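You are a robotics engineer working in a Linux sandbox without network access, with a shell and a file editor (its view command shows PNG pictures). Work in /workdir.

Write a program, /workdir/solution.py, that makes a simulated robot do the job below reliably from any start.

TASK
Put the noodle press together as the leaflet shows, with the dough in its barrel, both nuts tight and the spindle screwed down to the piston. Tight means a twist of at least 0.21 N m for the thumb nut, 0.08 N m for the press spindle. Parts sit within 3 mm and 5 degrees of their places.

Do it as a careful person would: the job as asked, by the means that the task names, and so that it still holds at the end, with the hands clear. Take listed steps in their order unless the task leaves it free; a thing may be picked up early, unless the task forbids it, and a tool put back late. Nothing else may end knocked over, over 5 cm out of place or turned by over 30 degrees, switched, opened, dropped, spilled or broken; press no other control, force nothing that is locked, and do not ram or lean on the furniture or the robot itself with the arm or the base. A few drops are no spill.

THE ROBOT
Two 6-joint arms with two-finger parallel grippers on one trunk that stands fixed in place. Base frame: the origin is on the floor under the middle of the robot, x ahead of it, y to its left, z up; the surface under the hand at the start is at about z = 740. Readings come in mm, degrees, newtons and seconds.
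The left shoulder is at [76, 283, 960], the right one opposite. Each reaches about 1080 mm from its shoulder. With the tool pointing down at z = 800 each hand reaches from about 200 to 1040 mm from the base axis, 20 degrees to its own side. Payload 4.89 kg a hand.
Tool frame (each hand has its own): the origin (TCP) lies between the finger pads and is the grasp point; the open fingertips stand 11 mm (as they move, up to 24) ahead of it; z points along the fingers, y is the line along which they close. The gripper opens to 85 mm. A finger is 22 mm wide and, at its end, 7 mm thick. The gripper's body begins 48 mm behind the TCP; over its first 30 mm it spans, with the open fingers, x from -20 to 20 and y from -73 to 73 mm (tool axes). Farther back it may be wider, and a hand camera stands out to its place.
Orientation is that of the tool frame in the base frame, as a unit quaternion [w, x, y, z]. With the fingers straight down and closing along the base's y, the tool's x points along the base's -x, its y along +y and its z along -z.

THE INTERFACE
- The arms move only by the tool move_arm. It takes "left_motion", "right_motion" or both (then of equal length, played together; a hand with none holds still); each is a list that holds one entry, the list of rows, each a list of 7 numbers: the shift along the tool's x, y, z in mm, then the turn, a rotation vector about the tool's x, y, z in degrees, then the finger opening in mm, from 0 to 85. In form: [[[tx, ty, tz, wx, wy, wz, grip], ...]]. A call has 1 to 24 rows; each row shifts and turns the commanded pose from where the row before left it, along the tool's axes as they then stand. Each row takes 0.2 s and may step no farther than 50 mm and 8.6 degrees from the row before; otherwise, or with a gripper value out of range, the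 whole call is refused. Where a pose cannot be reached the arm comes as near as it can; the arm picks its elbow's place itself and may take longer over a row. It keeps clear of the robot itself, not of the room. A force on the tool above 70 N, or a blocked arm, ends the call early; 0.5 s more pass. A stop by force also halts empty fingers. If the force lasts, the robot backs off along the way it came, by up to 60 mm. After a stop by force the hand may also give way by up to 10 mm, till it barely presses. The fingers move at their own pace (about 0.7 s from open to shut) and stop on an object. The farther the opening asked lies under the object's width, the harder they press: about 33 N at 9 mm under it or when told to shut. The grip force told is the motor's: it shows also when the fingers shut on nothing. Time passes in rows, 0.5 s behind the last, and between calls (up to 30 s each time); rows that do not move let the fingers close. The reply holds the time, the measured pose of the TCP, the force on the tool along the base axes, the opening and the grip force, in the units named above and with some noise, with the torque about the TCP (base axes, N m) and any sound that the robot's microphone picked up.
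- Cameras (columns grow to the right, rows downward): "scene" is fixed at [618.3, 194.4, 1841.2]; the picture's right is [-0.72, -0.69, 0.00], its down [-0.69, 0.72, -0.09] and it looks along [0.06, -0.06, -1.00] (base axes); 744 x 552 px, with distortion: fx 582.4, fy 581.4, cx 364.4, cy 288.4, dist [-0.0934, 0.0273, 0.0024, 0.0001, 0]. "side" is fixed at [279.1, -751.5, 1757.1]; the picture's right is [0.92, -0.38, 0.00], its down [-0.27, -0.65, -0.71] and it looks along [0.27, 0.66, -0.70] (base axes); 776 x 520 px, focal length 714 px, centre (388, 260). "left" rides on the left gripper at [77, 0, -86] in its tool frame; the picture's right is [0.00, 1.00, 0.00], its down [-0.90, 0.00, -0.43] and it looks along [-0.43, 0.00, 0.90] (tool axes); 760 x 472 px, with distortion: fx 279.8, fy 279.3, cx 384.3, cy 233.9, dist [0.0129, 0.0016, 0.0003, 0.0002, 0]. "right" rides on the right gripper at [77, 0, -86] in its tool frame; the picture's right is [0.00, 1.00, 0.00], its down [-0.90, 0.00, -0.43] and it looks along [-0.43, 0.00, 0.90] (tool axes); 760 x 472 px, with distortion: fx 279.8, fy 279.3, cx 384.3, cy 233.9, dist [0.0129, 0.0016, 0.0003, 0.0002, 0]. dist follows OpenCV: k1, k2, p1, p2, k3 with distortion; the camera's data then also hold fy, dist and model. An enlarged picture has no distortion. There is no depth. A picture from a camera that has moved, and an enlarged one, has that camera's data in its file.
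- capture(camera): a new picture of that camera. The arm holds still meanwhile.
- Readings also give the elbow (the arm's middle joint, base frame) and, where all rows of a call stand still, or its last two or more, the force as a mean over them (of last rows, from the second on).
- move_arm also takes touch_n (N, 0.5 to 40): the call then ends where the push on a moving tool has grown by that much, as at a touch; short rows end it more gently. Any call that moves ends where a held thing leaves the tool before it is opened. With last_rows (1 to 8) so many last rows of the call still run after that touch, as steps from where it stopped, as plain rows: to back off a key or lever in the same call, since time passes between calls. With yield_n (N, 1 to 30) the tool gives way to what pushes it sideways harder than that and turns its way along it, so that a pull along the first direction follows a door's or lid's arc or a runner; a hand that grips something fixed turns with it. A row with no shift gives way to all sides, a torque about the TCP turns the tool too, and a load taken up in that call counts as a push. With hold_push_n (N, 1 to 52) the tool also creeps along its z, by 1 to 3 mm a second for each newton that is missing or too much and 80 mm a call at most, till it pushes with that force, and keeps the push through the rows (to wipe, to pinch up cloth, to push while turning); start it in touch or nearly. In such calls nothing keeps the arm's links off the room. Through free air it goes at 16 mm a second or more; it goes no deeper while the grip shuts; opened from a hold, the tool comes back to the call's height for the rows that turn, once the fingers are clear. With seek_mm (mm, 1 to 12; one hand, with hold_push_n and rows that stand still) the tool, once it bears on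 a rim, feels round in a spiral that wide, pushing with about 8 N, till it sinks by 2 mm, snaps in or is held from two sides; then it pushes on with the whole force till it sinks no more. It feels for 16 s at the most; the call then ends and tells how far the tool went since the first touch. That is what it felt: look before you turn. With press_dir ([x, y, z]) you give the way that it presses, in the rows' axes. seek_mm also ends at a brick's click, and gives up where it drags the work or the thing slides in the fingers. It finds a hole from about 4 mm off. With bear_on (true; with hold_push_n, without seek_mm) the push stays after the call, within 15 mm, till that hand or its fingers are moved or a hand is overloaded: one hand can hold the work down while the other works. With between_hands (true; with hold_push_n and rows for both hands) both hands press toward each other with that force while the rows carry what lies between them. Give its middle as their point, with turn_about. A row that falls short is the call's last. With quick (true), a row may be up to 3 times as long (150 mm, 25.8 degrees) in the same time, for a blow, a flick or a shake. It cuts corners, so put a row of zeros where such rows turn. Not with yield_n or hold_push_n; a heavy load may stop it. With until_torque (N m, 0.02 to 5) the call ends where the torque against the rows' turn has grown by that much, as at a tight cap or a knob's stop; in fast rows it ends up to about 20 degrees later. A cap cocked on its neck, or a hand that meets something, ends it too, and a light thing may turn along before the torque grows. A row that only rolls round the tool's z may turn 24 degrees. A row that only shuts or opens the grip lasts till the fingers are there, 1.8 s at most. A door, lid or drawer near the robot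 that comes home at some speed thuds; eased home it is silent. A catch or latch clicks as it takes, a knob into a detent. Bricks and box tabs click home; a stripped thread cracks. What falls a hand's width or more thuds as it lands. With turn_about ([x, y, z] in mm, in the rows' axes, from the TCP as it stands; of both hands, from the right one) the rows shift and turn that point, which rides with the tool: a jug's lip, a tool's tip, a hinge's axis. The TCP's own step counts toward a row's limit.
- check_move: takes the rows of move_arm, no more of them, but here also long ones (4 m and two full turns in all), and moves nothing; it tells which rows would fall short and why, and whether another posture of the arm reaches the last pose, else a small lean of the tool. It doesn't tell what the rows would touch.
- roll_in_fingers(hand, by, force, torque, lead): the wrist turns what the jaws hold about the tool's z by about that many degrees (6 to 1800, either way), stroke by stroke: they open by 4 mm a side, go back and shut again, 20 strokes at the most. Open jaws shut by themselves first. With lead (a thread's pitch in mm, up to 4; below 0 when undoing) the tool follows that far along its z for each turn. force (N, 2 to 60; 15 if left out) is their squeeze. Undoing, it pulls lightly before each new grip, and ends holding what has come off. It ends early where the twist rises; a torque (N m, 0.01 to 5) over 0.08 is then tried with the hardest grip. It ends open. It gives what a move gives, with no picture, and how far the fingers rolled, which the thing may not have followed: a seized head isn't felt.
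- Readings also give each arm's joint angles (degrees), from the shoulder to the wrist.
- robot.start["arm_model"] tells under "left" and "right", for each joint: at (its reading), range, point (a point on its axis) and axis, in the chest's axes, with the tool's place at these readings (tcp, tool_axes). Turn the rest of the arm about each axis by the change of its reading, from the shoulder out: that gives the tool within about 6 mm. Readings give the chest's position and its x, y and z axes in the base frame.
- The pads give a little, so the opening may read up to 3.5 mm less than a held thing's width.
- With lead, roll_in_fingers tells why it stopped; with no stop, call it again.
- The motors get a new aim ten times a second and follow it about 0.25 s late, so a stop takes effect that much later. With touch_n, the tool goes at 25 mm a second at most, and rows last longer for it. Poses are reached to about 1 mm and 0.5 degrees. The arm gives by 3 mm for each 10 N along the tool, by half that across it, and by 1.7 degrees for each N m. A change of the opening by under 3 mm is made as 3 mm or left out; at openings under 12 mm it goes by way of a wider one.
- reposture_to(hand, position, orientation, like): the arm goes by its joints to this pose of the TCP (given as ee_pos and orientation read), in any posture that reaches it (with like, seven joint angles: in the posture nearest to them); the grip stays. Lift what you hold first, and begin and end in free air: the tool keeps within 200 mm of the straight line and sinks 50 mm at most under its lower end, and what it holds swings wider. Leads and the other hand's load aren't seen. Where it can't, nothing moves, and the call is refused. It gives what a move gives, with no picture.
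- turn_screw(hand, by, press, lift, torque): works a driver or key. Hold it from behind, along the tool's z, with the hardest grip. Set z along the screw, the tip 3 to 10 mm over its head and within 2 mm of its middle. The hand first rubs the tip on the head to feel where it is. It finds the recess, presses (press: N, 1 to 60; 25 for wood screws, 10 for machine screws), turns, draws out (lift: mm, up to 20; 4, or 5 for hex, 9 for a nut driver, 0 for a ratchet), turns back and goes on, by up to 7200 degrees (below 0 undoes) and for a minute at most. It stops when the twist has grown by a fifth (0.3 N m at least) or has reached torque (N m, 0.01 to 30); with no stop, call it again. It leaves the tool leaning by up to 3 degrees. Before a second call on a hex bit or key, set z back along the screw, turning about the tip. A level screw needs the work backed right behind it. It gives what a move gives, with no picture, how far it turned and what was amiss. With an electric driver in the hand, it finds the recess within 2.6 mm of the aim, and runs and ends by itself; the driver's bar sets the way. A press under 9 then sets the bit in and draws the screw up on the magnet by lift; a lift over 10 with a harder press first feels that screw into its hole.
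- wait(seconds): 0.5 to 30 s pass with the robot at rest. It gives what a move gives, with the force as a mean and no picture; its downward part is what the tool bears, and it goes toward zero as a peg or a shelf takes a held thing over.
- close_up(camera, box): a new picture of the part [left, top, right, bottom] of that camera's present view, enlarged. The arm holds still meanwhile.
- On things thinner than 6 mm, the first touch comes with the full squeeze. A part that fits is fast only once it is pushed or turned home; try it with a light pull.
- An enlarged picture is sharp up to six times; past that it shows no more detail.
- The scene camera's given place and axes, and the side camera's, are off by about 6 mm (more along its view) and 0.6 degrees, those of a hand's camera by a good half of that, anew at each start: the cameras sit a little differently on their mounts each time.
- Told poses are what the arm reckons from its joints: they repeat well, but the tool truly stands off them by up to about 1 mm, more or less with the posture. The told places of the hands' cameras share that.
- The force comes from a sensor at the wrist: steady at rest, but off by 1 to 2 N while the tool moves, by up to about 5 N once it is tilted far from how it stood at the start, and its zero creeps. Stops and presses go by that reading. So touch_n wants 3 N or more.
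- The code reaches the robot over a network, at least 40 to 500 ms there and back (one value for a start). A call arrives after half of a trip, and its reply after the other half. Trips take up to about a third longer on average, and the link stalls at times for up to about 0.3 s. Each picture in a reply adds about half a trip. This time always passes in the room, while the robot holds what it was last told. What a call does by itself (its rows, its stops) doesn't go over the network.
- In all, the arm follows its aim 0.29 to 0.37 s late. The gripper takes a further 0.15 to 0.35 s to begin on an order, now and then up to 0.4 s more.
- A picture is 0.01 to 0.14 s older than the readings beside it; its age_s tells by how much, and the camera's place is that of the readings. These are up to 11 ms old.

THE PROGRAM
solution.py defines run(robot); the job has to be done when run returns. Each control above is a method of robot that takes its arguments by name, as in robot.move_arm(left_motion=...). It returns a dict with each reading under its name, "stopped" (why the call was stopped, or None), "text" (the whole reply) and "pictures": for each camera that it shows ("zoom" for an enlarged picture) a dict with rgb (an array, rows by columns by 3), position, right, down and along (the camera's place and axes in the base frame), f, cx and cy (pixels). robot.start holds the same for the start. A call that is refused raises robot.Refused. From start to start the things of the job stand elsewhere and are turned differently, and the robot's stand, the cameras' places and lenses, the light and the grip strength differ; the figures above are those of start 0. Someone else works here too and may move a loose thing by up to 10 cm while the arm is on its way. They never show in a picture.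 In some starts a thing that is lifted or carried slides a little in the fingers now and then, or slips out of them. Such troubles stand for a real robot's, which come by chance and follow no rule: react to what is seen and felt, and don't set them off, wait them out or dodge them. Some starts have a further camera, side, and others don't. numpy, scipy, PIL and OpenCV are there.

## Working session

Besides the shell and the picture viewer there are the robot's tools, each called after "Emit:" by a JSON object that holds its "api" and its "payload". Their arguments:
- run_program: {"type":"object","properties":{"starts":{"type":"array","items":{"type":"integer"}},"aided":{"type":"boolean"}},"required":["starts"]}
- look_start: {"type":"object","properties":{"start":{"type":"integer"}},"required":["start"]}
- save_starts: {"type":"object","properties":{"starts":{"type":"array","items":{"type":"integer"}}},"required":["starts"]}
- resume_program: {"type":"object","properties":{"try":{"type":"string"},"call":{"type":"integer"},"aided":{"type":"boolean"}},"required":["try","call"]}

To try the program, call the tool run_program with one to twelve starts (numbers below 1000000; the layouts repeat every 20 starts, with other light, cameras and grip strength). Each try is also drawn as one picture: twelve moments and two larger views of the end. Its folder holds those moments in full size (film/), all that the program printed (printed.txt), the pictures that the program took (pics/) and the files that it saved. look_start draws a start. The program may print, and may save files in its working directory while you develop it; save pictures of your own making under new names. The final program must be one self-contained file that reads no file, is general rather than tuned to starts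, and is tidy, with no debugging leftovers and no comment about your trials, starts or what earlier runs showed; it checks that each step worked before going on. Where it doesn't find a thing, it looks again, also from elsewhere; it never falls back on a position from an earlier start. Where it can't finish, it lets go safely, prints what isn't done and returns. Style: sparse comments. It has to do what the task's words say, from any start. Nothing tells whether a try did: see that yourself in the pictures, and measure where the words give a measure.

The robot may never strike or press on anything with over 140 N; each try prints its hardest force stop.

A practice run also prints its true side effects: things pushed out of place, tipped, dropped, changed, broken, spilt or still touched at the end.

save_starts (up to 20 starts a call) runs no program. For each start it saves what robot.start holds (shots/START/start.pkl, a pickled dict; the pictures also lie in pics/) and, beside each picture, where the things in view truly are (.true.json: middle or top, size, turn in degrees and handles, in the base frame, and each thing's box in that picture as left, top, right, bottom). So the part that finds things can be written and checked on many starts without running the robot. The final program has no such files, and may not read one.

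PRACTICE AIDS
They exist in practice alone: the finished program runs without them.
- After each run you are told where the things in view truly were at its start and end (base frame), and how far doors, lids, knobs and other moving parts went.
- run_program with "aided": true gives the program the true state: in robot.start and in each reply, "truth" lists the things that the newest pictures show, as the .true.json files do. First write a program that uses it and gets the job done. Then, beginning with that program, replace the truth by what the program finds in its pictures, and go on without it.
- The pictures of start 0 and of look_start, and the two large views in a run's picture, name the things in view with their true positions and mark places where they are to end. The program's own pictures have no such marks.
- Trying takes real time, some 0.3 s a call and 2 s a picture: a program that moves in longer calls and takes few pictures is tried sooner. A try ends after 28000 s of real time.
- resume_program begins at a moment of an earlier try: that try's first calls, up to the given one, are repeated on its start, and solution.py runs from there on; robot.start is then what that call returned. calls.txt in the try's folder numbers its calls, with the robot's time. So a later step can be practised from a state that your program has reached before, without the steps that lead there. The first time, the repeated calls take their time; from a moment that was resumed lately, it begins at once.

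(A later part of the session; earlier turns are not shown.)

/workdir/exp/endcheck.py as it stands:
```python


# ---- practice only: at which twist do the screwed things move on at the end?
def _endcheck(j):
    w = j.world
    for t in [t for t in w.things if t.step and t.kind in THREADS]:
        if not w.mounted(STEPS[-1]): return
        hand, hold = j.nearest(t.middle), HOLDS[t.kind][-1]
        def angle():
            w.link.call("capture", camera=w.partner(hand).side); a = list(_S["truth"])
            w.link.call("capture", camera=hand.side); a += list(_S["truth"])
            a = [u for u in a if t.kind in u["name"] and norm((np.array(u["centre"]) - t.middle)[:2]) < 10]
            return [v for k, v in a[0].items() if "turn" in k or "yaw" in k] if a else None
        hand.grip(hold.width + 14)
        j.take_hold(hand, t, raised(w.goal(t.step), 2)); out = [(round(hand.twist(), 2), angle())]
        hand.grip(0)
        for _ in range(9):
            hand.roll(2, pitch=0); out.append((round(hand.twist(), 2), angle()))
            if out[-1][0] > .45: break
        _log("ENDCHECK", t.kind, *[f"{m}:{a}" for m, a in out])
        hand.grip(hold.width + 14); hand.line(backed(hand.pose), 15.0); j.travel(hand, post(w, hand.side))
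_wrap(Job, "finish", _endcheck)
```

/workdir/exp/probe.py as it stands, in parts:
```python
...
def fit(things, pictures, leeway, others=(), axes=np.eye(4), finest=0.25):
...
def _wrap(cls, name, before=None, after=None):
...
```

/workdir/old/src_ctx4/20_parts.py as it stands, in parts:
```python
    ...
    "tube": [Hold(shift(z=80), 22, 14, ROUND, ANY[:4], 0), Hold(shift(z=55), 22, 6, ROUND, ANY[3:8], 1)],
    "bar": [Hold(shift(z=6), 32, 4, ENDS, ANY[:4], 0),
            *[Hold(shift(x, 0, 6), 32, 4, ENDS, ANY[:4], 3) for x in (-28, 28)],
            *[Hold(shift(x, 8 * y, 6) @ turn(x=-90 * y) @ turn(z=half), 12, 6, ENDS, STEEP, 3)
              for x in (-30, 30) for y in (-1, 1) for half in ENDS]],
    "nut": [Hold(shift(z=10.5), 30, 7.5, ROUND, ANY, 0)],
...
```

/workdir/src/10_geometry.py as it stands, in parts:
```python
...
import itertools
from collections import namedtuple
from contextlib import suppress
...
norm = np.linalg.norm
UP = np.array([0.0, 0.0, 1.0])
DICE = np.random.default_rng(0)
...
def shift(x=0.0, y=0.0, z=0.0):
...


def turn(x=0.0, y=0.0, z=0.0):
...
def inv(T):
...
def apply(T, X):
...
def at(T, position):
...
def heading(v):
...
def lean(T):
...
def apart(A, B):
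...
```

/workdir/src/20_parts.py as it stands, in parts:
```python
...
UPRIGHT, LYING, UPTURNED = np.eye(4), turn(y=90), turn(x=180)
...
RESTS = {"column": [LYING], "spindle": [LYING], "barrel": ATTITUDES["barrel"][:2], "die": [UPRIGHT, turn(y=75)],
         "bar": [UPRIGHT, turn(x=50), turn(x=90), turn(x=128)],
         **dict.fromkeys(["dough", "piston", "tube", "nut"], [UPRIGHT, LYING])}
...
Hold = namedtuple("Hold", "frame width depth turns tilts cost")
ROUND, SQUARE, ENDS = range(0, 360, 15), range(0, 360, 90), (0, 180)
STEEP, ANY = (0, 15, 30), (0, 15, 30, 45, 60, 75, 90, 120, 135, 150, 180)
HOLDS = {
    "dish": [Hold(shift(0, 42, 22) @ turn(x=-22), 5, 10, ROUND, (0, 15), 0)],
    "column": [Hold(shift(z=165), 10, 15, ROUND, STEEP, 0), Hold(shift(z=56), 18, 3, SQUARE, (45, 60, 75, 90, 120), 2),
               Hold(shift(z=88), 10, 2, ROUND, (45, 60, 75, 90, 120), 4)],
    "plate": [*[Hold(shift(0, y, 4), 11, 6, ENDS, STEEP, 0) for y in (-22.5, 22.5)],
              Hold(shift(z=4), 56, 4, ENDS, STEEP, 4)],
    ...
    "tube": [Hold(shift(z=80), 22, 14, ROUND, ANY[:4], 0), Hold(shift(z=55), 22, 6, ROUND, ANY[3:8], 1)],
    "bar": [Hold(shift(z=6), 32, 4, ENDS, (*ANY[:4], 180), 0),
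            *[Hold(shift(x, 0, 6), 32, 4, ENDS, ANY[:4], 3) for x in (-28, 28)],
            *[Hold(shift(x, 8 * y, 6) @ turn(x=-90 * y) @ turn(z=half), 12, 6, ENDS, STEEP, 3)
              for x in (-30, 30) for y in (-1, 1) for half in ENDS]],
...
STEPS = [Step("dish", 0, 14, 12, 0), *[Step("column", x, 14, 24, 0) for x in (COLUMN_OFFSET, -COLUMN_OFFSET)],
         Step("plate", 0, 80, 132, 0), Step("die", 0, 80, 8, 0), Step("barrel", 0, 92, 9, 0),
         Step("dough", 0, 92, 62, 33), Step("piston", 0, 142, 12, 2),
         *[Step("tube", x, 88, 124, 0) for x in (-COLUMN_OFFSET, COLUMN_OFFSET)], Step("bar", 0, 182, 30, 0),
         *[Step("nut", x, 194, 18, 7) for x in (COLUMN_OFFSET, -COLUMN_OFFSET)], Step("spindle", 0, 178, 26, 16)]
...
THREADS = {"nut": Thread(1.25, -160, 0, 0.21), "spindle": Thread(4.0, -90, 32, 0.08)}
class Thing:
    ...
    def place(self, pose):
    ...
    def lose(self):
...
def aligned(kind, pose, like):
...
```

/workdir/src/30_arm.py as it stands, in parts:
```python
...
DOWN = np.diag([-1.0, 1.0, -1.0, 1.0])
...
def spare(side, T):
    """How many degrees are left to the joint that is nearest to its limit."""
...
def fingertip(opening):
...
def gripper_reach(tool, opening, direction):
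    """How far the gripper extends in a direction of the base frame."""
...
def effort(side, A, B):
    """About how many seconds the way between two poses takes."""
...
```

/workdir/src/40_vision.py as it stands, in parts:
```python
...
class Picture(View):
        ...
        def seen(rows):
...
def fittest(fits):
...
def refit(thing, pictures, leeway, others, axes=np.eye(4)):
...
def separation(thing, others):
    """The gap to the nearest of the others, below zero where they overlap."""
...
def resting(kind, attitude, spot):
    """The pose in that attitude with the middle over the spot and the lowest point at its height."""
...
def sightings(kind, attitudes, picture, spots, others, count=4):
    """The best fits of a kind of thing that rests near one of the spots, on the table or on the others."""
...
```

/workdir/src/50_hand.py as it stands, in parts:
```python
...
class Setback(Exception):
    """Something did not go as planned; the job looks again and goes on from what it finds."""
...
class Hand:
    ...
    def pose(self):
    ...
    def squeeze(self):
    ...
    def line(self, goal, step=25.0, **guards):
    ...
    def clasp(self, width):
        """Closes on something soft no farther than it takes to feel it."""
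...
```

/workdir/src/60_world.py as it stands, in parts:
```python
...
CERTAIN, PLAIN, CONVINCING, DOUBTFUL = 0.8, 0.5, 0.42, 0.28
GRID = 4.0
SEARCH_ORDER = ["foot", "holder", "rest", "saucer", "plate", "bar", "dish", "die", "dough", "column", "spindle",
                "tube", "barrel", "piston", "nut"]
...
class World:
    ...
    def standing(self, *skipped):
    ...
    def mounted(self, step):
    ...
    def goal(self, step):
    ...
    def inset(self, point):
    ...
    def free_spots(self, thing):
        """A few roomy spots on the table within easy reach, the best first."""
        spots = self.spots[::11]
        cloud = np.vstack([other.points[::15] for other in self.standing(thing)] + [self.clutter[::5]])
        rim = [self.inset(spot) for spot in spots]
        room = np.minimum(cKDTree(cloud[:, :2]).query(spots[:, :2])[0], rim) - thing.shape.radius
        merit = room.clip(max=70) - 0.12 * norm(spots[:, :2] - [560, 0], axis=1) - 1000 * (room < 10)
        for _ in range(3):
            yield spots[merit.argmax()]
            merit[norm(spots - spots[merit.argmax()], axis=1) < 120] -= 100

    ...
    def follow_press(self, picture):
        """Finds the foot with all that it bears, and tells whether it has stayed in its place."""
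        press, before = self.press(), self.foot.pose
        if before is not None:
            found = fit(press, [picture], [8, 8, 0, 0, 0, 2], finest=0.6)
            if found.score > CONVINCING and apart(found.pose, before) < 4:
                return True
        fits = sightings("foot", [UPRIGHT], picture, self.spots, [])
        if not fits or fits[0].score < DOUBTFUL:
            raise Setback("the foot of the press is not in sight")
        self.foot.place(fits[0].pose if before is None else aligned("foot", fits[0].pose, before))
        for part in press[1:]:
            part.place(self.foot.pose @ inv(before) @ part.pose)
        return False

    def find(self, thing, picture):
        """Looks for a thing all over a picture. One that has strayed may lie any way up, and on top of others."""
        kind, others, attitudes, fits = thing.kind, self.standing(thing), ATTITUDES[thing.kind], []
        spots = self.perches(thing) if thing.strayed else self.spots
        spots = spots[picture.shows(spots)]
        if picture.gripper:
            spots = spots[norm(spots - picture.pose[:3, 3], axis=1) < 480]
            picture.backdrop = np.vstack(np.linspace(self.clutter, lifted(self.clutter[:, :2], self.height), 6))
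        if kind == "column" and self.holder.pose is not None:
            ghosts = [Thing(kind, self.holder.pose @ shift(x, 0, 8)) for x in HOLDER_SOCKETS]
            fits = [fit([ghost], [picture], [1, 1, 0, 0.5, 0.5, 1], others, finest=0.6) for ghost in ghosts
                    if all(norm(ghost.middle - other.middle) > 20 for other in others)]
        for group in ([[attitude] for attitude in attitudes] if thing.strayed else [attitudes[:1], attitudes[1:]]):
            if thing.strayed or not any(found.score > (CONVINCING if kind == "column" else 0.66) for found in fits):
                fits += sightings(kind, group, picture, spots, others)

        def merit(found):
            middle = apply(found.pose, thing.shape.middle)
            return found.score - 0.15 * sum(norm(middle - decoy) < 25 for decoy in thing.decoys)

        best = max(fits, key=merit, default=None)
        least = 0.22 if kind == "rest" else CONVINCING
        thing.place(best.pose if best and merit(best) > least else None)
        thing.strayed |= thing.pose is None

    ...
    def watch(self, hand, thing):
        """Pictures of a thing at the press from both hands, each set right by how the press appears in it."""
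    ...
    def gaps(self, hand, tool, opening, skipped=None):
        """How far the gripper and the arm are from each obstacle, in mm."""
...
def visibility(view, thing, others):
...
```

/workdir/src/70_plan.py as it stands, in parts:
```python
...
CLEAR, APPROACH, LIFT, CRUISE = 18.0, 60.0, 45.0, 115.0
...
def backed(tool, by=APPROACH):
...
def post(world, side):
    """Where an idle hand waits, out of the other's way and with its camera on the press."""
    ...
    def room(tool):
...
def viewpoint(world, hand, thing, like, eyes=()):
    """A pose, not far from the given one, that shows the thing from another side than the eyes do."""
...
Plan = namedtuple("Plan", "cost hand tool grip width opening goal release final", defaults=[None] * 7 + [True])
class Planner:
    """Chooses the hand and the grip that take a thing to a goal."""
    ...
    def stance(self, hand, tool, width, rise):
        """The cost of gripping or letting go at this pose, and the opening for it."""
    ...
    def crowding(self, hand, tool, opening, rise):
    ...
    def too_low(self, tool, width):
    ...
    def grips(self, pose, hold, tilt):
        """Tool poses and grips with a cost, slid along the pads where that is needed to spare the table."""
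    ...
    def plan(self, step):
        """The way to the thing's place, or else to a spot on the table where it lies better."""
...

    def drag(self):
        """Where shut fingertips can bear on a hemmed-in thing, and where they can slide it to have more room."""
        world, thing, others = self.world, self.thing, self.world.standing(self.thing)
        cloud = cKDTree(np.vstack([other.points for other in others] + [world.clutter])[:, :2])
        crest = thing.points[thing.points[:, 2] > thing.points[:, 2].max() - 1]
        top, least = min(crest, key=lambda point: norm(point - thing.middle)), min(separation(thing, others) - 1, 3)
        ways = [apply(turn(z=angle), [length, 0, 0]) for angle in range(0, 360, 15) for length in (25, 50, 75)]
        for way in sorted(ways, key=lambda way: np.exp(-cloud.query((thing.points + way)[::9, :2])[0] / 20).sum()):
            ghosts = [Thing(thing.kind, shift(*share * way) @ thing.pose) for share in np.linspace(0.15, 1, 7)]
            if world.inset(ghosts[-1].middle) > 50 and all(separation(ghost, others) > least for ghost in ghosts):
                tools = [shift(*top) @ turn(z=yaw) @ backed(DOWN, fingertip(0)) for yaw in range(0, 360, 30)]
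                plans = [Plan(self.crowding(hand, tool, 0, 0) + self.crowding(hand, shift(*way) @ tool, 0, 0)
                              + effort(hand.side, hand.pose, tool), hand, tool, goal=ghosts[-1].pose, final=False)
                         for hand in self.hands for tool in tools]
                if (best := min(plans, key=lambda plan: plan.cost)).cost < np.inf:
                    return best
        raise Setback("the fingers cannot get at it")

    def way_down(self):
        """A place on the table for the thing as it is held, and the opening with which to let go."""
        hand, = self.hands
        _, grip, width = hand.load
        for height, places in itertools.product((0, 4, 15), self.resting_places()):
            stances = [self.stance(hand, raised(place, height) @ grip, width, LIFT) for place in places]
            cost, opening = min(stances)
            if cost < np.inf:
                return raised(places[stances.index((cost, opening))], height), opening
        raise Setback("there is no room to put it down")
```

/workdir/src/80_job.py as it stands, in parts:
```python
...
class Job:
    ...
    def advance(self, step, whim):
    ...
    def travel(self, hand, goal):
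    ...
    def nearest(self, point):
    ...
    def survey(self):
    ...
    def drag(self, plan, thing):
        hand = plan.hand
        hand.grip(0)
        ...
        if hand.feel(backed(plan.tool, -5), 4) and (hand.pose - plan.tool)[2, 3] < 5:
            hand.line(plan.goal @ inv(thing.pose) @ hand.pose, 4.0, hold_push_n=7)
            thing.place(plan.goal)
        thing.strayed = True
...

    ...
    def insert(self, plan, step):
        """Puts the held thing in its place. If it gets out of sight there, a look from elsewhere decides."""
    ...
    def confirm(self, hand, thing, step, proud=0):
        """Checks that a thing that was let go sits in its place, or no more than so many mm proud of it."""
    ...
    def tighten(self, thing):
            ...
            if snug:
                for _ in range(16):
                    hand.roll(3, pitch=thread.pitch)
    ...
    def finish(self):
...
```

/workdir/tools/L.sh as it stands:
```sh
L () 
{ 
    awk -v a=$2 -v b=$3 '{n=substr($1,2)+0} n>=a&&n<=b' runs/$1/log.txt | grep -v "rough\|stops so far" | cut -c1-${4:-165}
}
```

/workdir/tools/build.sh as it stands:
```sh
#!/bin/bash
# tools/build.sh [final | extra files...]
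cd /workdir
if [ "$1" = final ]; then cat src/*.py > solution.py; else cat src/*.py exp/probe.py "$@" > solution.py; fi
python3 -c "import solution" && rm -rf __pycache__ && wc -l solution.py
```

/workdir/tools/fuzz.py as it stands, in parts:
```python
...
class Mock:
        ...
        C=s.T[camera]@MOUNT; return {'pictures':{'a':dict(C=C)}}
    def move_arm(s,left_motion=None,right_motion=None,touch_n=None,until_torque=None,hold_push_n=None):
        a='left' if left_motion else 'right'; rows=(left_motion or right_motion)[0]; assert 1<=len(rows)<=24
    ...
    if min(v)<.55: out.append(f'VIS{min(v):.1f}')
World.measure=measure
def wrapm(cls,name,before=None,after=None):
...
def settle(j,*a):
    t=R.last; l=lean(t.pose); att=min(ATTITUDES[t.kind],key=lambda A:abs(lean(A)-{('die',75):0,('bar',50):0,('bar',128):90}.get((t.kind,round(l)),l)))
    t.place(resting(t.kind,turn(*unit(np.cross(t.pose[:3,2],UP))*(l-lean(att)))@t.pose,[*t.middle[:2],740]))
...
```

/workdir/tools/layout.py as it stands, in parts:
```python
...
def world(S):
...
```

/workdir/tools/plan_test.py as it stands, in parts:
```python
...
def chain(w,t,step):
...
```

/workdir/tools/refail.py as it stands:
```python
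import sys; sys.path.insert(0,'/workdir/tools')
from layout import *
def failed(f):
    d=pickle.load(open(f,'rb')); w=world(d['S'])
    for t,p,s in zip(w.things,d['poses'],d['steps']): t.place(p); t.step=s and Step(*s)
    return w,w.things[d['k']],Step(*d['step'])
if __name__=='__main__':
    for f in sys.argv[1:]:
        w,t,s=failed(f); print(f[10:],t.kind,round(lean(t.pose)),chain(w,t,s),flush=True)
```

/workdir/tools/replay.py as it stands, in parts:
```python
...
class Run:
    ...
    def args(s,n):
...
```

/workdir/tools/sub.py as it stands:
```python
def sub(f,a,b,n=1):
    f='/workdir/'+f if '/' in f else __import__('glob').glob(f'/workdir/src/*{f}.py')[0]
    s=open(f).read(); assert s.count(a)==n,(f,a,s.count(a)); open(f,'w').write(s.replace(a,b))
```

```bash
cd /workdir && cat > /tmp/rev.py <<'EOF'
import sys; sys.path.insert(0,'/workdir/tools')
from replay import *
from collections import defaultdict
res=defaultdict(list)
for name in ['022_start50','022_start53','022_start40','022_start41','023_start42','023_start43','023_start44','023_start47','021_start52','021_start55']:
    R=Run(name); seen=set()
    for n,f in R.fits.items():
        if f['who']!='confirm>refit' or f['pictures'][1]['id'] in seen: continue
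        seen.add(f['pictures'][1]['id']); th,P,_,oth,_,_=R.args(n)
        k=len(oth)   # index of next step
        if k>11: continue
        foot=oth[0]; goal=lambda s: foot.pose@shift(s.along,0,s.height)
        press=oth+[Thing(th[0].kind,goal(STEPS[k-1]))]
        for t in press[1:]:
            if t.kind in('dish','die','barrel','dough','piston'):
                rest=[u for u in press if u is not t]; v=visibility(P[1],t,rest)
                res[t.kind,'present',v>.25].append(refit(t,P[1:],[1,1,1.5,.7,.7,3],rest).score)
        if STEPS[k].kind in('die','barrel','dough','piston','plate','tube','bar','nut','column'):
            t=Thing(STEPS[k].kind,goal(STEPS[k])); v=visibility(P[1],t,press)
            res[t.kind,'absent',v>.25].append(refit(t,P[1:],[1,1,1.5,.7,.7,3],press).score)
            res[t.kind,'absent2',True].append(refit(t,P,[3,3,6,4,4,8],press).score)
for k in sorted(res): print(k,len(res[k]),np.percentile(res[k],[0,10,50,90,100]).round(2).tolist())
EOF
OMP_NUM_THREADS=1 timeout 570 python3 /tmp/rev.py | head -40
```

```text
('bar', 'absent', np.False_) 1 [0.08, 0.08, 0.08, 0.08, 0.08]
('bar', 'absent', np.True_) 9 [0.0, 0.02, 0.06, 0.13, 0.14]
('bar', 'absent2', True) 10 [0.04, 0.08, 0.12, 0.18, 0.2]
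('barrel', 'absent', np.True_) 10 [0.0, 0.0, 0.03, 0.22, 0.28]
('barrel', 'absent2', True) 10 [0.1, 0.17, 0.21, 0.32, 0.36]
('barrel', 'present', np.True_) 60 [0.57, 0.64, 0.71, 0.76, 0.78]
('column', 'absent', np.False_) 1 [0.0, 0.0, 0.0, 0.0, 0.0]
('column', 'absent', np.True_) 19 [0.0, 0.03, 0.13, 0.22, 0.27]
('column', 'absent2', True) 20 [0.0, 0.04, 0.19, 0.35, 0.41]
('die', 'absent', np.True_) 10 [0.05, 0.05, 0.06, 0.07, 0.07]
('die', 'absent2', True) 10 [0.05, 0.06, 0.06, 0.08, 0.09]
('die', 'present', np.True_) 70 [0.67, 0.7, 0.76, 0.78, 0.81]
('dish', 'present', np.False_) 1 [0.79, 0.79, 0.79, 0.79, 0.79]
('dish', 'present', np.True_) 109 [0.6, 0.7, 0.75, 0.79, 0.83]
('dough', 'absent', np.False_) 10 [0.1, 0.11, 0.13, 0.62, 0.83]
('dough', 'absent2', True) 10 [0.05, 0.05, 0.06, 0.09, 0.11]
('dough', 'present', np.False_) 50 [0.0, 0.0, 0.0, 0.65, 0.76]
('nut', 'absent', np.True_) 10 [0.0, 0.0, 0.01, 0.06, 0.09]
('nut', 'absent2', True) 10 [0.06, 0.07, 0.09, 0.16, 0.18]
('piston', 'absent', np.True_) 10 [0.2, 0.21, 0.25, 0.32, 0.32]
('piston', 'absent2', True) 10 [0.17, 0.19, 0.27, 0.33, 0.35]
('piston', 'present', np.False_) 1 [0.7, 0.7, 0.7, 0.7, 0.7]
('piston', 'present', np.True_) 39 [0.39, 0.56, 0.65, 0.69, 0.71]
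('plate', 'absent', np.True_) 10 [0.06, 0.07, 0.14, 0.18, 0.19]
('plate', 'absent2', True) 10 [0.17, 0.2, 0.27, 0.32, 0.33]
('tube', 'absent', np.True_) 20 [0.08, 0.13, 0.27, 0.39, 0.56]
('tube', 'absent2', True) 20 [0.18, 0.22, 0.29, 0.36, 0.51]
```

```bash
cd /workdir && cat > /tmp/ed.py <<'EOF'
import sys; sys.path.insert(0,'/workdir/tools')
from sub import sub
sub('job','''        self.doubted, self.calibrated = set(), False

    def carry_out(self, step):
        """Tries a step until it has worked, looking at everything anew after each setback."""
        self.doubted.clear()
        for setbacks in range(10):
            try:
                if setbacks or not self.calibrated:
                    self.survey()
                self.advance(step, whim=setbacks)
                return True
            except (Setback, ValueError) as setback:
                print(f"{step.kind}: {setback}")
        return False
''','''        self.doubted, self.tight, self.calibrated = set(), set(), False

    def missing(self):
        return [step for step in STEPS
                if not self.world.mounted(step) or step.kind in THREADS and step not in self.tight]

    def assemble(self):
        """Takes the steps in their order, and looks at everything anew after each setback."""
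        setbacks, unsure = Counter(), True
        while self.missing() and max(setbacks.values(), default=0) < PATIENCE:
            step = self.missing()[0]
            try:
                if unsure:
                    self.survey()
                else:
                    self.advance(step, whim=setbacks[step])
                    self.doubted.clear()
                unsure = False
            except (Setback, ValueError) as setback:
                print(f"{step.kind}: {setback}")
                setbacks[step] += 1
                unsure = True
''')
sub('job','''LOOKOUTS = [''','''PATIENCE = 12
LOOKOUTS = [''')
sub('job','''            self.travel(hand, post(world, hand.side))

    def calibrate''','''            self.travel(hand, post(world, hand.side))
        for step in STEPS:
            if step.kind in UNSECURED and world.mounted(step):
                self.review(world.mounted(step))

    def review(self, thing):
        """Makes sure that a part has not been knocked out of the press."""
        pictures, others = self.world.watch(self.hands[0], thing), self.world.standing(thing)
        if (max(visibility(picture, thing, others) for picture in pictures) > 0.25
                and refit(thing, pictures, SEAT_PLAY, others).score < PLAIN + 0.05):
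            self.look_again(self.nearest(thing.middle), thing, thing.step)

    def calibrate''')
sub('job','''            self.travel(hand, viewpoint(self.world, hand, thing, at(DOWN, thing.middle + 100 * UP), [eye]))
            self.confirm(hand, thing, step, proud)
''','''            self.look_again(hand, thing, step, proud, [eye])

    def look_again(self, hand, thing, step, proud=0, eyes=()):
        self.travel(hand, viewpoint(self.world, hand, thing, at(DOWN, thing.middle + 100 * UP), eyes))
        self.confirm(hand, thing, step, proud)
''')
sub('job','''pictures, [1, 1, 1.5, 0.7, 0.7, 3], press)''','''pictures, SEAT_PLAY, press)''')
sub('job','''PATIENCE = 12
''','''PATIENCE = 12
SEAT_PLAY = [1, 1, 1.5, 0.7, 0.7, 3]
''')
sub('job','''        if found.score < CONVINCING:
            thing.lose()
            raise Setback("it is not to be seen in its place")''','''        if found.score < PLAIN:
            thing.lose()
            raise Setback(f"the {thing.kind} is not to be seen in its place")''')
sub('job','''raise Setback("it does not sit right")''','''raise Setback(f"the {thing.kind} does not sit right")''')
sub('job','''            raise Setback("it does not get tight")
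''','''            raise Setback("it does not get tight")
        self.tight.add(thing.step)
''')
sub('job','''    missing = [step.kind for step in itertools.dropwhile(job.carry_out, STEPS)]
    job.finish()
''','''    job.assemble()
    job.finish()
    missing = [step.kind for step in job.missing()]
''')
sub('job','hand.clasp(plan.width)','hand.clasp(plan.width, 1.5 if thing.strayed else 0.6)')
sub('hand','''    def clasp(self, width):
        """Closes on something soft no farther than it takes to feel it."""''','''    def clasp(self, width, force):
        """Closes on something soft no farther than it takes to feel that force."""''')
sub('hand','self.squeeze() > 0.6','self.squeeze() > force')
sub('parts','''REVERSIBLE = {"tube", "dough", "plate"}
''','''REVERSIBLE = {"tube", "dough", "plate"}
UNSECURED = {"dish", "die", "barrel", "dough", "piston"}
''')
sub('parts','''    "column": [Hold(shift(z=165), 10, 15, ROUND, STEEP, 0), Hold(shift(z=56), 18, 3, SQUARE, (45, 60, 75, 90, 120), 2),
               Hold(shift(z=88), 10, 2, ROUND, (45, 60, 75, 90, 120), 4)],''','''    "column": [Hold(shift(z=165), 10, 15, ROUND, STEEP, 0), Hold(shift(z=56), 18, 3, SQUARE, ANY[3:8], 2)],''')
sub('plan','''        return np.ceil(max(self.world.height + 1.9 + gripper_reach(tool, width, -UP), 0))''',
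'''        lowest = min(-gripper_reach(tool, opening, -UP) for opening in (width, width + 9))
        return np.ceil(max(self.world.height + 1.9 - lowest, 0))''')
EOF
python3 /tmp/ed.py; head -22 src/10_geometry.py; cat > /tmp/sp.py <<'EOF'
import sys; sys.path.insert(0,'/workdir/tools')
from refail import *
w,t,s=failed('/tmp/fail_moved_26_13.pkl')
print(t.middle,heading(t.pose[:,2]),w.foot.middle,w.inset(t.middle),separation(t,w.standing(t)),w.holder.middle)
im=np.full((700,700,3),255,np.uint8)
for X,c in [(w.clutter,(200,200,0))]+[(u.points,(0,0,255) if u is t else (0,0,0)) for u in w.standing()]:
    for p in X: cv2.circle(im,(int(350-(p[1]-t.middle[1])),int(350-(p[0]-t.middle[0]))),1,c)
cv2.imwrite('view/a.png',cv2.resize(im,(420,420),interpolation=cv2.INTER_AREA))
for h in w.hands: h.pose=post(w,h.side)
P=Planner(w,t,w.hands); crest=t.points[t.points[:,2]>t.points[:,2].max()-1]; top=min(crest,key=lambda p:norm(p-t.middle))
for h in w.hands:
  for yaw in range(0,360,60):
    tool=shift(*top)@turn(z=yaw)@backed(DOWN,fingertip(0)); print(h.side,yaw,spare(h.side,tool).round(),w.gaps(h,tool,0,t).round())
EOF
grep -q "Counter" <(head -22 src/10_geometry.py) || sed -i 's/^from collections import namedtuple/from collections import Counter, namedtuple/' src/10_geometry.py; OMP_NUM_THREADS=1 python3 /tmp/sp.py | head -20
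```

```text
"""Assembles the noodle press: finds each part by its outline, plans a grasp, fits it and checks it."""
import itertools
from collections import namedtuple
from contextlib import suppress
from functools import cache

import cv2
import numpy as np
from scipy.optimize import least_squares
from scipy.spatial import cKDTree
from scipy.spatial.distance import cdist
from scipy.spatial.transform import Rotation
from scipy.stats import siegelslopes

norm = np.linalg.norm
UP = np.array([0.0, 0.0, 1.0])
DICE = np.random.default_rng(0)
PAINTS = ["table", "red", "brass", "wood", "green", "dough", "light", "black", "steel"]


# ---------------------------------------------------------------- poses (4 x 4, mm and degrees)

[1005.76  362.09  753.88] -75.43082639859556 [710.  60. 759.] 151.54631715720066 30.0 [829.35 342.   759.  ]
left 0 -22.0 [ 27.  96. 258.   4.  -2.]
left 60 -22.0 [ 27.  89. 261.   0.  -2.]
left 120 -22.0 [ 27.  89. 261.   0.  -2.]
left 180 -22.0 [ 27.  51. 258.   4.  -2.]
left 240 -22.0 [ 27.  89. 226.   0.  -2.]
left 300 -22.0 [ 27.  89. 226.   0.  -2.]
right 0 -22.0 [ 27.  96. 258.   4.  10.]
right 60 -22.0 [ 27.  89. 261.   0.  10.]
right 120 -22.0 [ 27.  89. 261.   0.  10.]
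right 180 -22.0 [ 27.  51. 258.   4.  10.]
right 240 -22.0 [ 27.  89. 226.   0.  10.]
right 300 -22.0 [ 27.  89. 226.   0.  10.]
```

View /workdir/view/a.png

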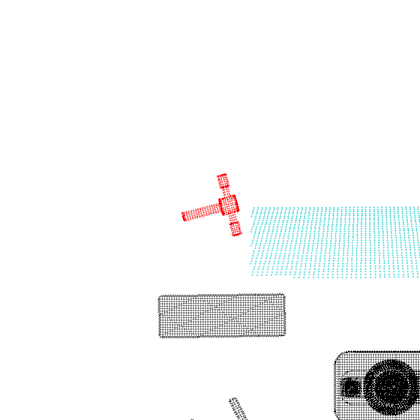

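```bash
cd /workdir && cat > /tmp/ed.py <<'EOF'
import sys,re; sys.path.insert(0,'/workdir/tools')
from sub import sub
s=open('src/70_plan.py').read()
a=s.index('    def drag(self):'); b=s.index('    def way_down(self):')
s=s[:a]+'''    def drag(self):
        """Where shut fingertips can bear on a hemmed-in thing, and where they can slide it to have more room."""
        world, thing, others = self.world, self.thing, self.world.standing(self.thing)
        cloud = cKDTree(np.vstack([other.points for other in others] + [world.clutter])[:, :2])
        crest = thing.points[thing.points[:, 2] > thing.points[:, 2].max() - 1]
        top, least = min(crest, key=lambda point: norm(point - thing.middle)), min(separation(thing, others) - 1, 3)
        tools = [shift(*top) @ turn(y=-slant) @ turn(z=yaw) @ backed(DOWN, fingertip(0) + slant / 6)
                 for slant in (0, 30) for yaw in range(0, 360, 30)]

        def drawback(way):
            nearness = np.exp(-cloud.query((thing.points + way)[::9, :2])[0] / 20).mean()
            return nearness + norm((thing.middle + way)[:2] - HANDY) / 2000

        ways = [apply(turn(z=angle), [length, 0, 0]) for angle in range(0, 360, 15) for length in (25, 50, 75)]
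        starts = [(self.crowding(hand, tool, 0, 0) + effort(hand.side, hand.pose, tool) - lean(tool) / 10, hand, tool)
                  for hand in self.hands for tool in tools]
        for way in sorted(ways, key=drawback):
            ghosts = [Thing(thing.kind, shift(*share * way) @ thing.pose) for share in np.linspace(0.15, 1, 7)]
            if (world.inset(ghosts[-1].middle) > min(thing.shape.radius + 30, world.inset(thing.middle) + 15)
                    and all(separation(ghost, others) > least for ghost in ghosts)):
                for cost, hand, tool in sorted(starts, key=lambda start: start[0]):
                    if cost < np.inf and self.crowding(hand, shift(*way) @ tool, 0, 0) < np.inf:
                        return Plan(cost, hand, tool, goal=ghosts[-1].pose, final=False)
        raise Setback("the fingers cannot get at it")

'''+s[b:]
open('src/70_plan.py','w').write(s)
sub('world','GRID = 4.0\n','GRID, HANDY = 4.0, (560, 0)\n')
sub('world','spots[:, :2] - [560, 0]','spots[:, :2] - HANDY')
sub('job','hand.line(plan.goal @ inv(thing.pose) @ hand.pose, 4.0, hold_push_n=7)','hand.line(plan.goal @ inv(thing.pose) @ hand.pose, 4.0, hold_push_n=7, press_dir=list(-hand.pose[2, :3]))')
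EOF
python3 /tmp/ed.py; sed -i 's/press_dir=list(-hand.pose\[2, :3\]))/press_dir=downward)/; s/^            hand.line(plan.goal @ inv(thing.pose) @ hand.pose, 4.0/            downward = (-hand.pose[2, :3]).tolist()\n&/' src/80_job.py; sed -i 's/hold_push_n=None)/hold_push_n=None,press_dir=None)/; s/^World.measure=measure/World.measure=measure; Job.review=lambda *a:None/' tools/fuzz.py
cat > /tmp/bar.py <<'EOF'
import sys; sys.path.insert(0,'/workdir/tools')
from layout import *
for S,xy,yaw in ((39,(413,370),-90),(20,(450,200),0),(30,(500,100),40)):
    w=world(S); t=[t for t in w.things if t.kind=='bar'][0]; step=[s for s in STEPS if s.kind=='bar'][0]; assemble(w,step,t)
    t.place(resting('bar',turn(z=yaw)@UPTURNED,[*xy,740])); print(chain(w,t,step),flush=True)
EOF
export OMP_NUM_THREADS=1; (timeout 560 python3 /tmp/bar.py > /tmp/o1.txt 2>&1 &) ; timeout 560 python3 tools/refail.py /tmp/fail_moved_26_13.pkl /tmp/fail_dropped_13_3.pkl /tmp/fail_dropped_19_3.pkl | cut -c1-250; sleep 100; cat /tmp/o1.txt | cut -c1-250
```

```text
moved_26_13.pkl spindle 90 DRAG <l c11 t0/90 w14/32 g[-18. -40.  80.]> 2s
dropped_13_3.pkl plate 0 DRAG DRAG DRAG DRAG 3s
dropped_19_3.pkl plate 0 FAIL the fingers cannot get at it 1s
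<l c20 t0/52 w32/50 g[  0.  -0. -13.] RELAY lean 128> <r c11 t15/90 w12/30 g[ 35. -26.   6.]> 6s
<l c20 t0/52 w32/50 g[  0.  -0. -13.] RELAY lean 128> <r c12 t15/90 w12/30 g[-35.  26.   6.]> 6s
<l c20 t0/52 w32/50 g[  0.  -0. -13.] RELAY lean 128> <l c10 t0/90 w12/30 g[-30.  26.   6.]> 6s
```

```bash
cd /workdir && cat > /tmp/sp.py <<'EOF'
import sys; sys.path.insert(0,'/workdir/tools')
from refail import *
for f in ('13_3','19_3'):
    w,t,s=failed(f'/tmp/fail_dropped_{f}.pkl')
    for h in w.hands: h.pose=post(w,h.side)
    for _ in range(3):
        print(f,t.middle.round(),heading(t.pose[:,0]).round(),w.foot.middle,round(w.inset(t.middle)),[(u.kind,round(separation(t,[u]))) for u in w.standing(t) if separation(t,[u])<29])
        P=Planner(w,t,w.hands)
        try: t.place(P.drag().goal)
        except Setback: break
EOF
OMP_NUM_THREADS=1 python3 /tmp/sp.py | head -20
```

```text
13_3 [571. 170. 744.] -20.0 [560.  10. 759.] 262 [('foot', 6), ('holder', 18), ('bar', 6), ('column', 6)]
13_3 [593. 157. 744.] -20.0 [560.  10. 759.] 284 [('foot', 6), ('holder', 22), ('bar', 6), ('column', 6)]
13_3 [571. 170. 744.] -20.0 [560.  10. 759.] 262 [('foot', 6), ('holder', 18), ('bar', 6), ('column', 6)]
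19_3 [500. 178. 744.] -115.0 [610. 110. 759.] 140 [('foot', 6), ('dish', 16), ('column', 6), ('spindle', 1)]
```

```bash
cd /workdir && cat > /tmp/ed.py <<'EOF'
import sys,re; sys.path.insert(0,'/workdir/tools')
from sub import sub
sub('plan','''        top, least = min(crest, key=lambda point: norm(point - thing.middle)), min(separation(thing, others) - 1, 3)
''','''        firm = [other for other in others
                if other.step or other.kind not in HOLDS or other.points[:, 2].max() > world.height + 40]
        top, least = min(crest, key=lambda point: norm(point - thing.middle)), min(separation(thing, firm) - 1, 3)
''')
sub('plan','all(separation(ghost, others) > least','all(separation(ghost, firm) > least')
sub('plan','HANDY) / 2000','HANDY) / 2000 + self.whim * DICE.random() / 50')
sub('plan','self.world, self.thing, self.hands, self.stances = world, thing, hands, {}','self.world, self.thing, self.hands, self.whim, self.stances = world, thing, hands, whim, {}')
EOF
python3 /tmp/ed.py; export OMP_NUM_THREADS=1; timeout 560 python3 tools/refail.py /tmp/fail_dropped_13_3.pkl /tmp/fail_dropped_19_3.pkl | cut -c1-250
cat > exp/resume.py <<'EOF'


# ---- practice only: begin with a press that is partly built (read from the true state)
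_fp = World.follow_press
def _fp2(self, picture):
    first = self.foot.pose is None
    r = _fp(self, picture)
    if first:
        for s in STEPS[:RESUME_STEPS]:
            t = [t for t in self.things if t.kind == s.kind and not t.step][0]; t.step = s; t.place(self.goal(s))
        for t in self.things: t.strayed = t.kind in RESUME_STRAYED and not t.step
    return r
World.follow_press = _fp2
EOF
echo 'RESUME_STEPS, RESUME_STRAYED = 10, ["bar"]' > /tmp/cfg.py
python3 - <<'EOF'
s=open('/workdir/exp/endcheck.py').read()
s=s.replace("def _endcheck(j):\n    w = j.world\n","def _endcheck(j, step, whim):\n    w = j.world\n    if step.kind != 'spindle' or whim: return\n").replace("        if not w.mounted(STEPS[-1]): return\n","").replace('_wrap(Job, "finish", _endcheck)','_wrap(Job, "advance", _endcheck)').replace("range(9)","range(16)")
open('/workdir/exp/endcheck.py','w').write(s)
EOF
tools/build.sh exp/resume.py /tmp/cfg.py exp/endcheck.py; rm -f /tmp/fail_*; (nohup python3 tools/fuzz.py dropped 0 20 > /tmp/fuzz_dropped.txt 2>&1 &); sed -n 438,441p runs/024_start59/calls.txt | cut -c1-80
```

```text
dropped_13_3.pkl plate 0 DRAG DRAG DRAG DRAG 3s
dropped_19_3.pkl plate 0 DRAG <l c10 t0/0 w11/29 g[  0. -22.  26.]> 1s
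1951 solution.py
438 731.9 s move_arm
439 733.4 s move_arm
440 737.0 s move_arm
441 740.1 s move_arm
```

Emit:
{"api": "resume_program", "payload": {"try": "024_start59", "call": 439, "aided": true}}

```text
start 59: the program ran to its end; ended at 3470 s after 1405 calls; force stops 0; side effects: none; picture: runs/025_start59/film.png
truly, at the start (base frame, mm): steel dish middle [466.0, 3.0, 755.0], turned 139.0 degrees; column middle [692.0, 444.0, 847.0], turned -104.0 degrees; spacer tube middle [777.0, -117.0, 787.0], turned -66.0 degrees; column middle [679.0, 390.0, 847.0], turned -104.0 degrees; spacer tube middle [724.0, -187.0, 787.0], turned -62.0 degrees; cradle plate middle [482.0, 380.0, 760.0], turned -90.0 degrees; bridge bar middle [422.0, 372.0, 751.0], turned -91.0 degrees; brass die middle [495.0, -118.0, 750.0], turned 6.0 degrees; barrel middle [751.0, 161.0, 771.0], turned -132.0 degrees; dough roll middle [471.0, -280.0, 769.0], turned -99.0 degrees; piston middle [641.0, -54.0, 758.0], turned 178.0 degrees; thumb nut middle [405.0, -136.0, 748.0], turned 133.0 degrees; thumb nut middle [576.0, -54.0, 748.0], turned 19.0 degrees; press spindle middle [463.0, 214.0, 754.0], turned 76.0 degrees; column holder middle [675.0, 376.0, 759.0], turned -104.0 degrees; plate rest middle [525.0, 380.0, 748.0], turned -90.0 degrees
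truly, at the end (base frame, mm): 
dish: the foot of the press is not in sight
dish: the foot of the press is not in sight
bar: no grip leads to its place
bar: no grip leads to its place
bar: no grip leads to its place
bar: no grip leads to its place
bar: no grip leads to its place
bar: no grip leads to its place
bar: no grip leads to its place
bar: no grip leads to its place
bar: no grip leads to its place
bar: no grip leads to its place
bar: no grip leads to its place
bar: no grip leads to its place
Not done: bar, nut, nut, spindle
```

```bash
cd /workdir; python3 tools/sum.py 59 | cut -c1-200 | head -10; . tools/L.sh; grep -v rough runs/025_start59/log.txt | grep -A32 -m1 "PICK" | cut -c1-150 | grep -v "travel\|inspect" | head -24; grep "sightings foot" runs/025_start59/log.txt | cut -c1-140 | head -6
```

```text
== 025_start59
start w0.69  
    !![17] the foot of the press is not in sight 
    !![29] the foot of the press is not in sight
[71] bar m0.94 p0.90 w0.69 <l c20.3 t0/52 w32 RELAY><r c21.1 t2/52 w32 RELAY><r c21.1 t1/52 w32 RELAY><r c21.0 t1/52 w32 RELAY> 
    !![156] no grip leads to its place
[182] bar m0.94 p0.91 w0.69 <r c21.7 t5/52 w32 RELAY><r c21.8 t2/52 w32 RELAY><r c21.1 t1/52 w32 RELAY><r c21.1 t1/52 w32 RELAY> 
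    !![273] no grip leads to its place
[299] bar m0.94 p0.91 w0.68 <r c22.0 t4/52 w32 RELAY><r c22.1 t1/52 w32 RELAY><r c21.5 t1/52 w32 RELAY><r c21.3 t1/52 w32 RELAY> 
    !![385] no grip leads to its place
[78 t840]  PICK bar left cost 20.3 tilt 0/52 width 32 open 50/41 final False
[79 t844]    mv l advance>pick>grip 1  [436.6, 349.2, 1099.6] F [0.6, -0.5, 0.8] Mz -0.1 w 50.4 0.1 
[81 t846]   fit 75 advance>pick bar 0.90/0.90 d [ 0.  -0.4  0. ] at [431.1 370.2 761.2] lean 179.6  0.1s
[82 t848]    mv l advance>pick>line 1  [430.1, 370.7, 829.0] F [0.3, -1.2, 0.4] Mz 0.0 w 50.4 0.0 
[83 t850]    mv l pick>feel>line 11 {'touch_n': 4} [431.1, 371.0, 774.2] F [0.4, -1.2, 1.2] Mz 0.0 w 50.4 0.2 
[84 t853]    mv l advance>pick>grip 1  [431.1, 371.0, 774.2] F [0.5, -1.0, 1.0] Mz 0.0 w 32.0 41.8 
[85 t855]    mv l pick>feel>line 10 {'touch_n': 12} [430.7, 370.2, 819.1] F [0.2, -0.9, -2.5] Mz -0.03 w 32.0 41.5 
[88 t866]    mv l put_down>feel>line 11 {'touch_n': 4} [650.0, -190.3, 778.5] F [0.9, 0.0, -1.3] Mz -0.12 w 32.0 41.9 
[89 t868]    mv l put_down>let_go>grip 1  [650.0, -190.2, 778.5] F [1.3, -0.1, 0.3] Mz -0.14 w 41.6 0.0 
[90 t869]    mv l put_down>let_go>line 4  [608.2, -166.3, 814.6] F [2.0, -0.1, 0.5] Mz -0.19 w 41.6 0.0 
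[97 t881]   fit 78 settled>refit bar 0.57/0.46 d [-0.4 -0.1  0.6] at [ 672.  -208.7  767. ] lean 127.9 err [ 0.7 -3.7  9.2] 0.1s
[97 t881]   fit 80 settled>refit bar 0.92/0.91 d [-0.3  0.3  0.4] at [ 679.6 -209.   762.3] lean 177.9 err [ 0.9 -0.2  0.3] 0.1s
[98 t886]  PICK bar right cost 21.1 tilt 2/52 width 32 open 50/41 final False
[99 t889]    mv r advance>pick>grip 1  [425.3, -203.1, 1099.6] F [-1.2, 0.0, -0.3] Mz -0.08 w 49.9 0.1 
[102 t897]   fit 81 advance>pick bar 0.90/0.90 d [ 0.4 -0.1  0. ] at [ 680.  -209.   762.3] lean 177.9 err [ 1.3 -0.3  0.3] 0.1s
[103 t898]    mv r advance>pick>line 1  [677.4, -208.0, 830.8] F [-0.1, -0.2, 0.0] Mz 0.01 w 49.9 0.1 
[104 t901]    mv r pick>feel>line 12 {'touch_n': 4} [679.0, -209.5, 775.4] F [0.3, 0.0, 0.0] Mz -0.01 w 49.9 0.0 
[105 t903]    mv r advance>pick>grip 1  [678.9, -209.3, 775.6] F [-0.2, -1.1, 0.2] Mz 0.0 w 32.0 41.6 
[106 t905]    mv r pick>feel>line 9 {'touch_n': 12} [679.2, -209.0, 820.5] F [0.1, 0.2, -1.8] Mz 0.0 w 32.0 41.4 
[108 t911]    mv r put_down>feel>line 10 {'touch_n': 4} [649.1, -190.4, 777.0] F [-1.5, -0.1, -1.7] Mz 0.06 w 32.0 41.5 
[109 t912]    mv r put_down>let_go>grip 1  [649.1, -190.4, 777.1] F [-1.6, 0.3, 0.1] Mz 0.02 w 41.6 0.1 
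[17 t744]    rough 1 follow_press>sightings foot 0.22/0.22 d [0.1 0.1 0. ] at [648.6 113.9 740. ] lean 0.0  0.0s
[17 t744]    rough 2 follow_press>sightings foot 0.19/0.19 d [ 0.2 -0.   0. ] at [600.1 108.7 740. ] lean 0.0  0.0s
[17 t744]    rough 3 follow_press>sightings foot 0.22/0.22 d [-0.  0.  0.] at [484.  382.4 740. ] lean 0.0  0.0s
[17 t744]    rough 4 follow_press>sightings foot 0.16/0.16 d [0.2 0.8 0. ] at [623.3 182.8 740. ] lean 0.0  0.0s
[29 t749]    rough 5 follow_press>sightings foot 0.22/0.22 d [0.2 0.2 0. ] at [648.7 113.9 740. ] lean 0.0  0.1s
[29 t749]    rough 6 follow_press>sightings foot 0.19/0.19 d [0.4 0.5 0. ] at [600.2 108.8 740. ] lean 0.0  0.1s
```

```bash
cd /workdir && cat > /tmp/ed.py <<'EOF'
import sys,re; sys.path.insert(0,'/workdir/tools')
from sub import sub
sub('parts','''"bar": [UPRIGHT, turn(x=50), turn(x=90), turn(x=128)],''','''"bar": [UPRIGHT, turn(x=50), turn(y=20), turn(y=30)],''')
sub('parts','''    "bar": [Hold(shift(z=6), 32, 4, ENDS, (*ANY[:4], 180), 0),
            *[Hold(shift(x, 0, 6), 32, 4, ENDS, ANY[:4], 3) for x in (-28, 28)],
''','''    "bar": [Hold(shift(z=6), 32, 4, ENDS, ANY[:4], 0),
            *[Hold(shift(x, 0, 6), 32, 4, ENDS, ANY[:4], 3) for x in (-28, 28)],
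            *[Hold(shift(x, 0, 6), 32, 12, ENDS, (105, 110, 115), 6) for x in (-42, 42)],
''')
s=open('src/60_world.py').read()
a=s.index('        press, before = self.press(), self.foot.pose'); b=s.index('    def find(self')
s=s[:a]+'''        press, before = self.press(), self.foot.pose
        poses = [found.pose for found in sightings("foot", [UPRIGHT], picture, self.spots, [])]
        if before is not None:
            poses = [before, *(aligned("foot", pose, before) for pose in poses)]
        build = [np.eye(4), *(inv(before) @ part.pose for part in press[1:])]
        fits = [fit([Thing(part.kind, pose @ T) for part, T in zip(press, build)], [picture], [8, 8, 0, 0, 0, 2],
                    finest=0.6) for pose in poses]
        if not fits or fittest(fits).score < DOUBTFUL:
            raise Setback("the foot of the press is not in sight")
        if before is not None and apart(fittest(fits).pose, before) < 4:
            return True
        for part, T in zip(press, build):
            part.place(fittest(fits).pose @ T)
        return False

'''+s[b:]
open('src/60_world.py','w').write(s)
EOF
python3 /tmp/ed.py; sed -i "s/('bar',128):90/('bar',20):0,('bar',30):0/" tools/fuzz.py tools/plan_test.py; export OMP_NUM_THREADS=1; timeout 560 python3 /tmp/bar.py | cut -c1-250; cat /tmp/fuzz_dropped.txt | grep "^dropped\|FAIL" | cut -c1-170 | tr '\n' ';' | cut -c1-2500
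```

```text
DRAG FAIL the fingers cannot get at it 16s
DRAG DRAG DRAG DRAG 31s
DRAG DRAG DRAG DRAG 31s
dropped 0 66s ;dropped 1 41s ;dropped 2 104s ;dropped 3 64s ;dropped 4 127s ;dropped 5 115s ;dropped 6 78s ;dropped 7 113s ;dropped 8 57s ;dropped 9 60s ;dropped 10 88s ;dropped 11 46s ;dropped 12 68s ;
```

```bash
cd /workdir && cat > /tmp/bar2.py <<'EOF'
import sys; sys.path.insert(0,'/workdir/tools')
from layout import *
w=world(39); t=[t for t in w.things if t.kind=='bar'][0]; step=[s for s in STEPS if s.kind=='bar'][0]; assemble(w,step,t)
for h in w.hands: h.pose=post(w,h.side)
t.place(resting('bar',turn(z=-90)@UPTURNED,[413,370,740]))
P=Planner(w,t,w.hands); spot=next(w.free_spots(t))
for x in (28,42,54):
  for tilt in (110,115,120,125,130,135):
   for depth in (4,8,12):
    for tool,grip,e in [g for s in (1,-1) for g in P.grips(t.pose,Hold(shift(x,0,6),32,depth,(0,),(),0),s*tilt)]:
        o=[]
        for ang in (30,40,50,60):
            n=0
            for yaw in range(0,360,30):
              for sg in (1,-1):
                g=resting('bar',turn(z=yaw)@turn(y=sg*ang),spot)
                n+=sum(P.too_low(g@grip,32)==0 and P.stance(h,g@grip,32,LIFT)[0]<np.inf for h in w.hands)
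            o.append(n)
        print(x,tilt,depth,round(e,1),'cam up' if tool[2,0]>0 else 'cam down',o,flush=True)
EOF
OMP_NUM_THREADS=1 timeout 500 python3 /tmp/bar2.py | grep " 8 " | head -30
```

```text
28 130 8 1.7 cam down [np.int64(0), np.int64(1), np.int64(1), np.int64(4)]
28 130 8 0.0 cam up [np.int64(0), np.int64(0), np.int64(0), np.int64(0)]
28 135 8 0.0 cam down [np.int64(0), np.int64(0), np.int64(1), np.int64(2)]
28 135 8 0.0 cam up [np.int64(0), np.int64(0), np.int64(0), np.int64(0)]
42 130 8 1.7 cam down [np.int64(0), np.int64(1), np.int64(2), np.int64(4)]
42 135 8 0.0 cam down [np.int64(0), np.int64(1), np.int64(1), np.int64(2)]
42 135 8 0.0 cam up [np.int64(0), np.int64(0), np.int64(0), np.int64(0)]
54 130 8 1.7 cam down [np.int64(0), np.int64(1), np.int64(2), np.int64(4)]
54 135 8 0.0 cam down [np.int64(0), np.int64(1), np.int64(1), np.int64(2)]
54 135 8 0.0 cam up [np.int64(0), np.int64(0), np.int64(0), np.int64(0)]
```

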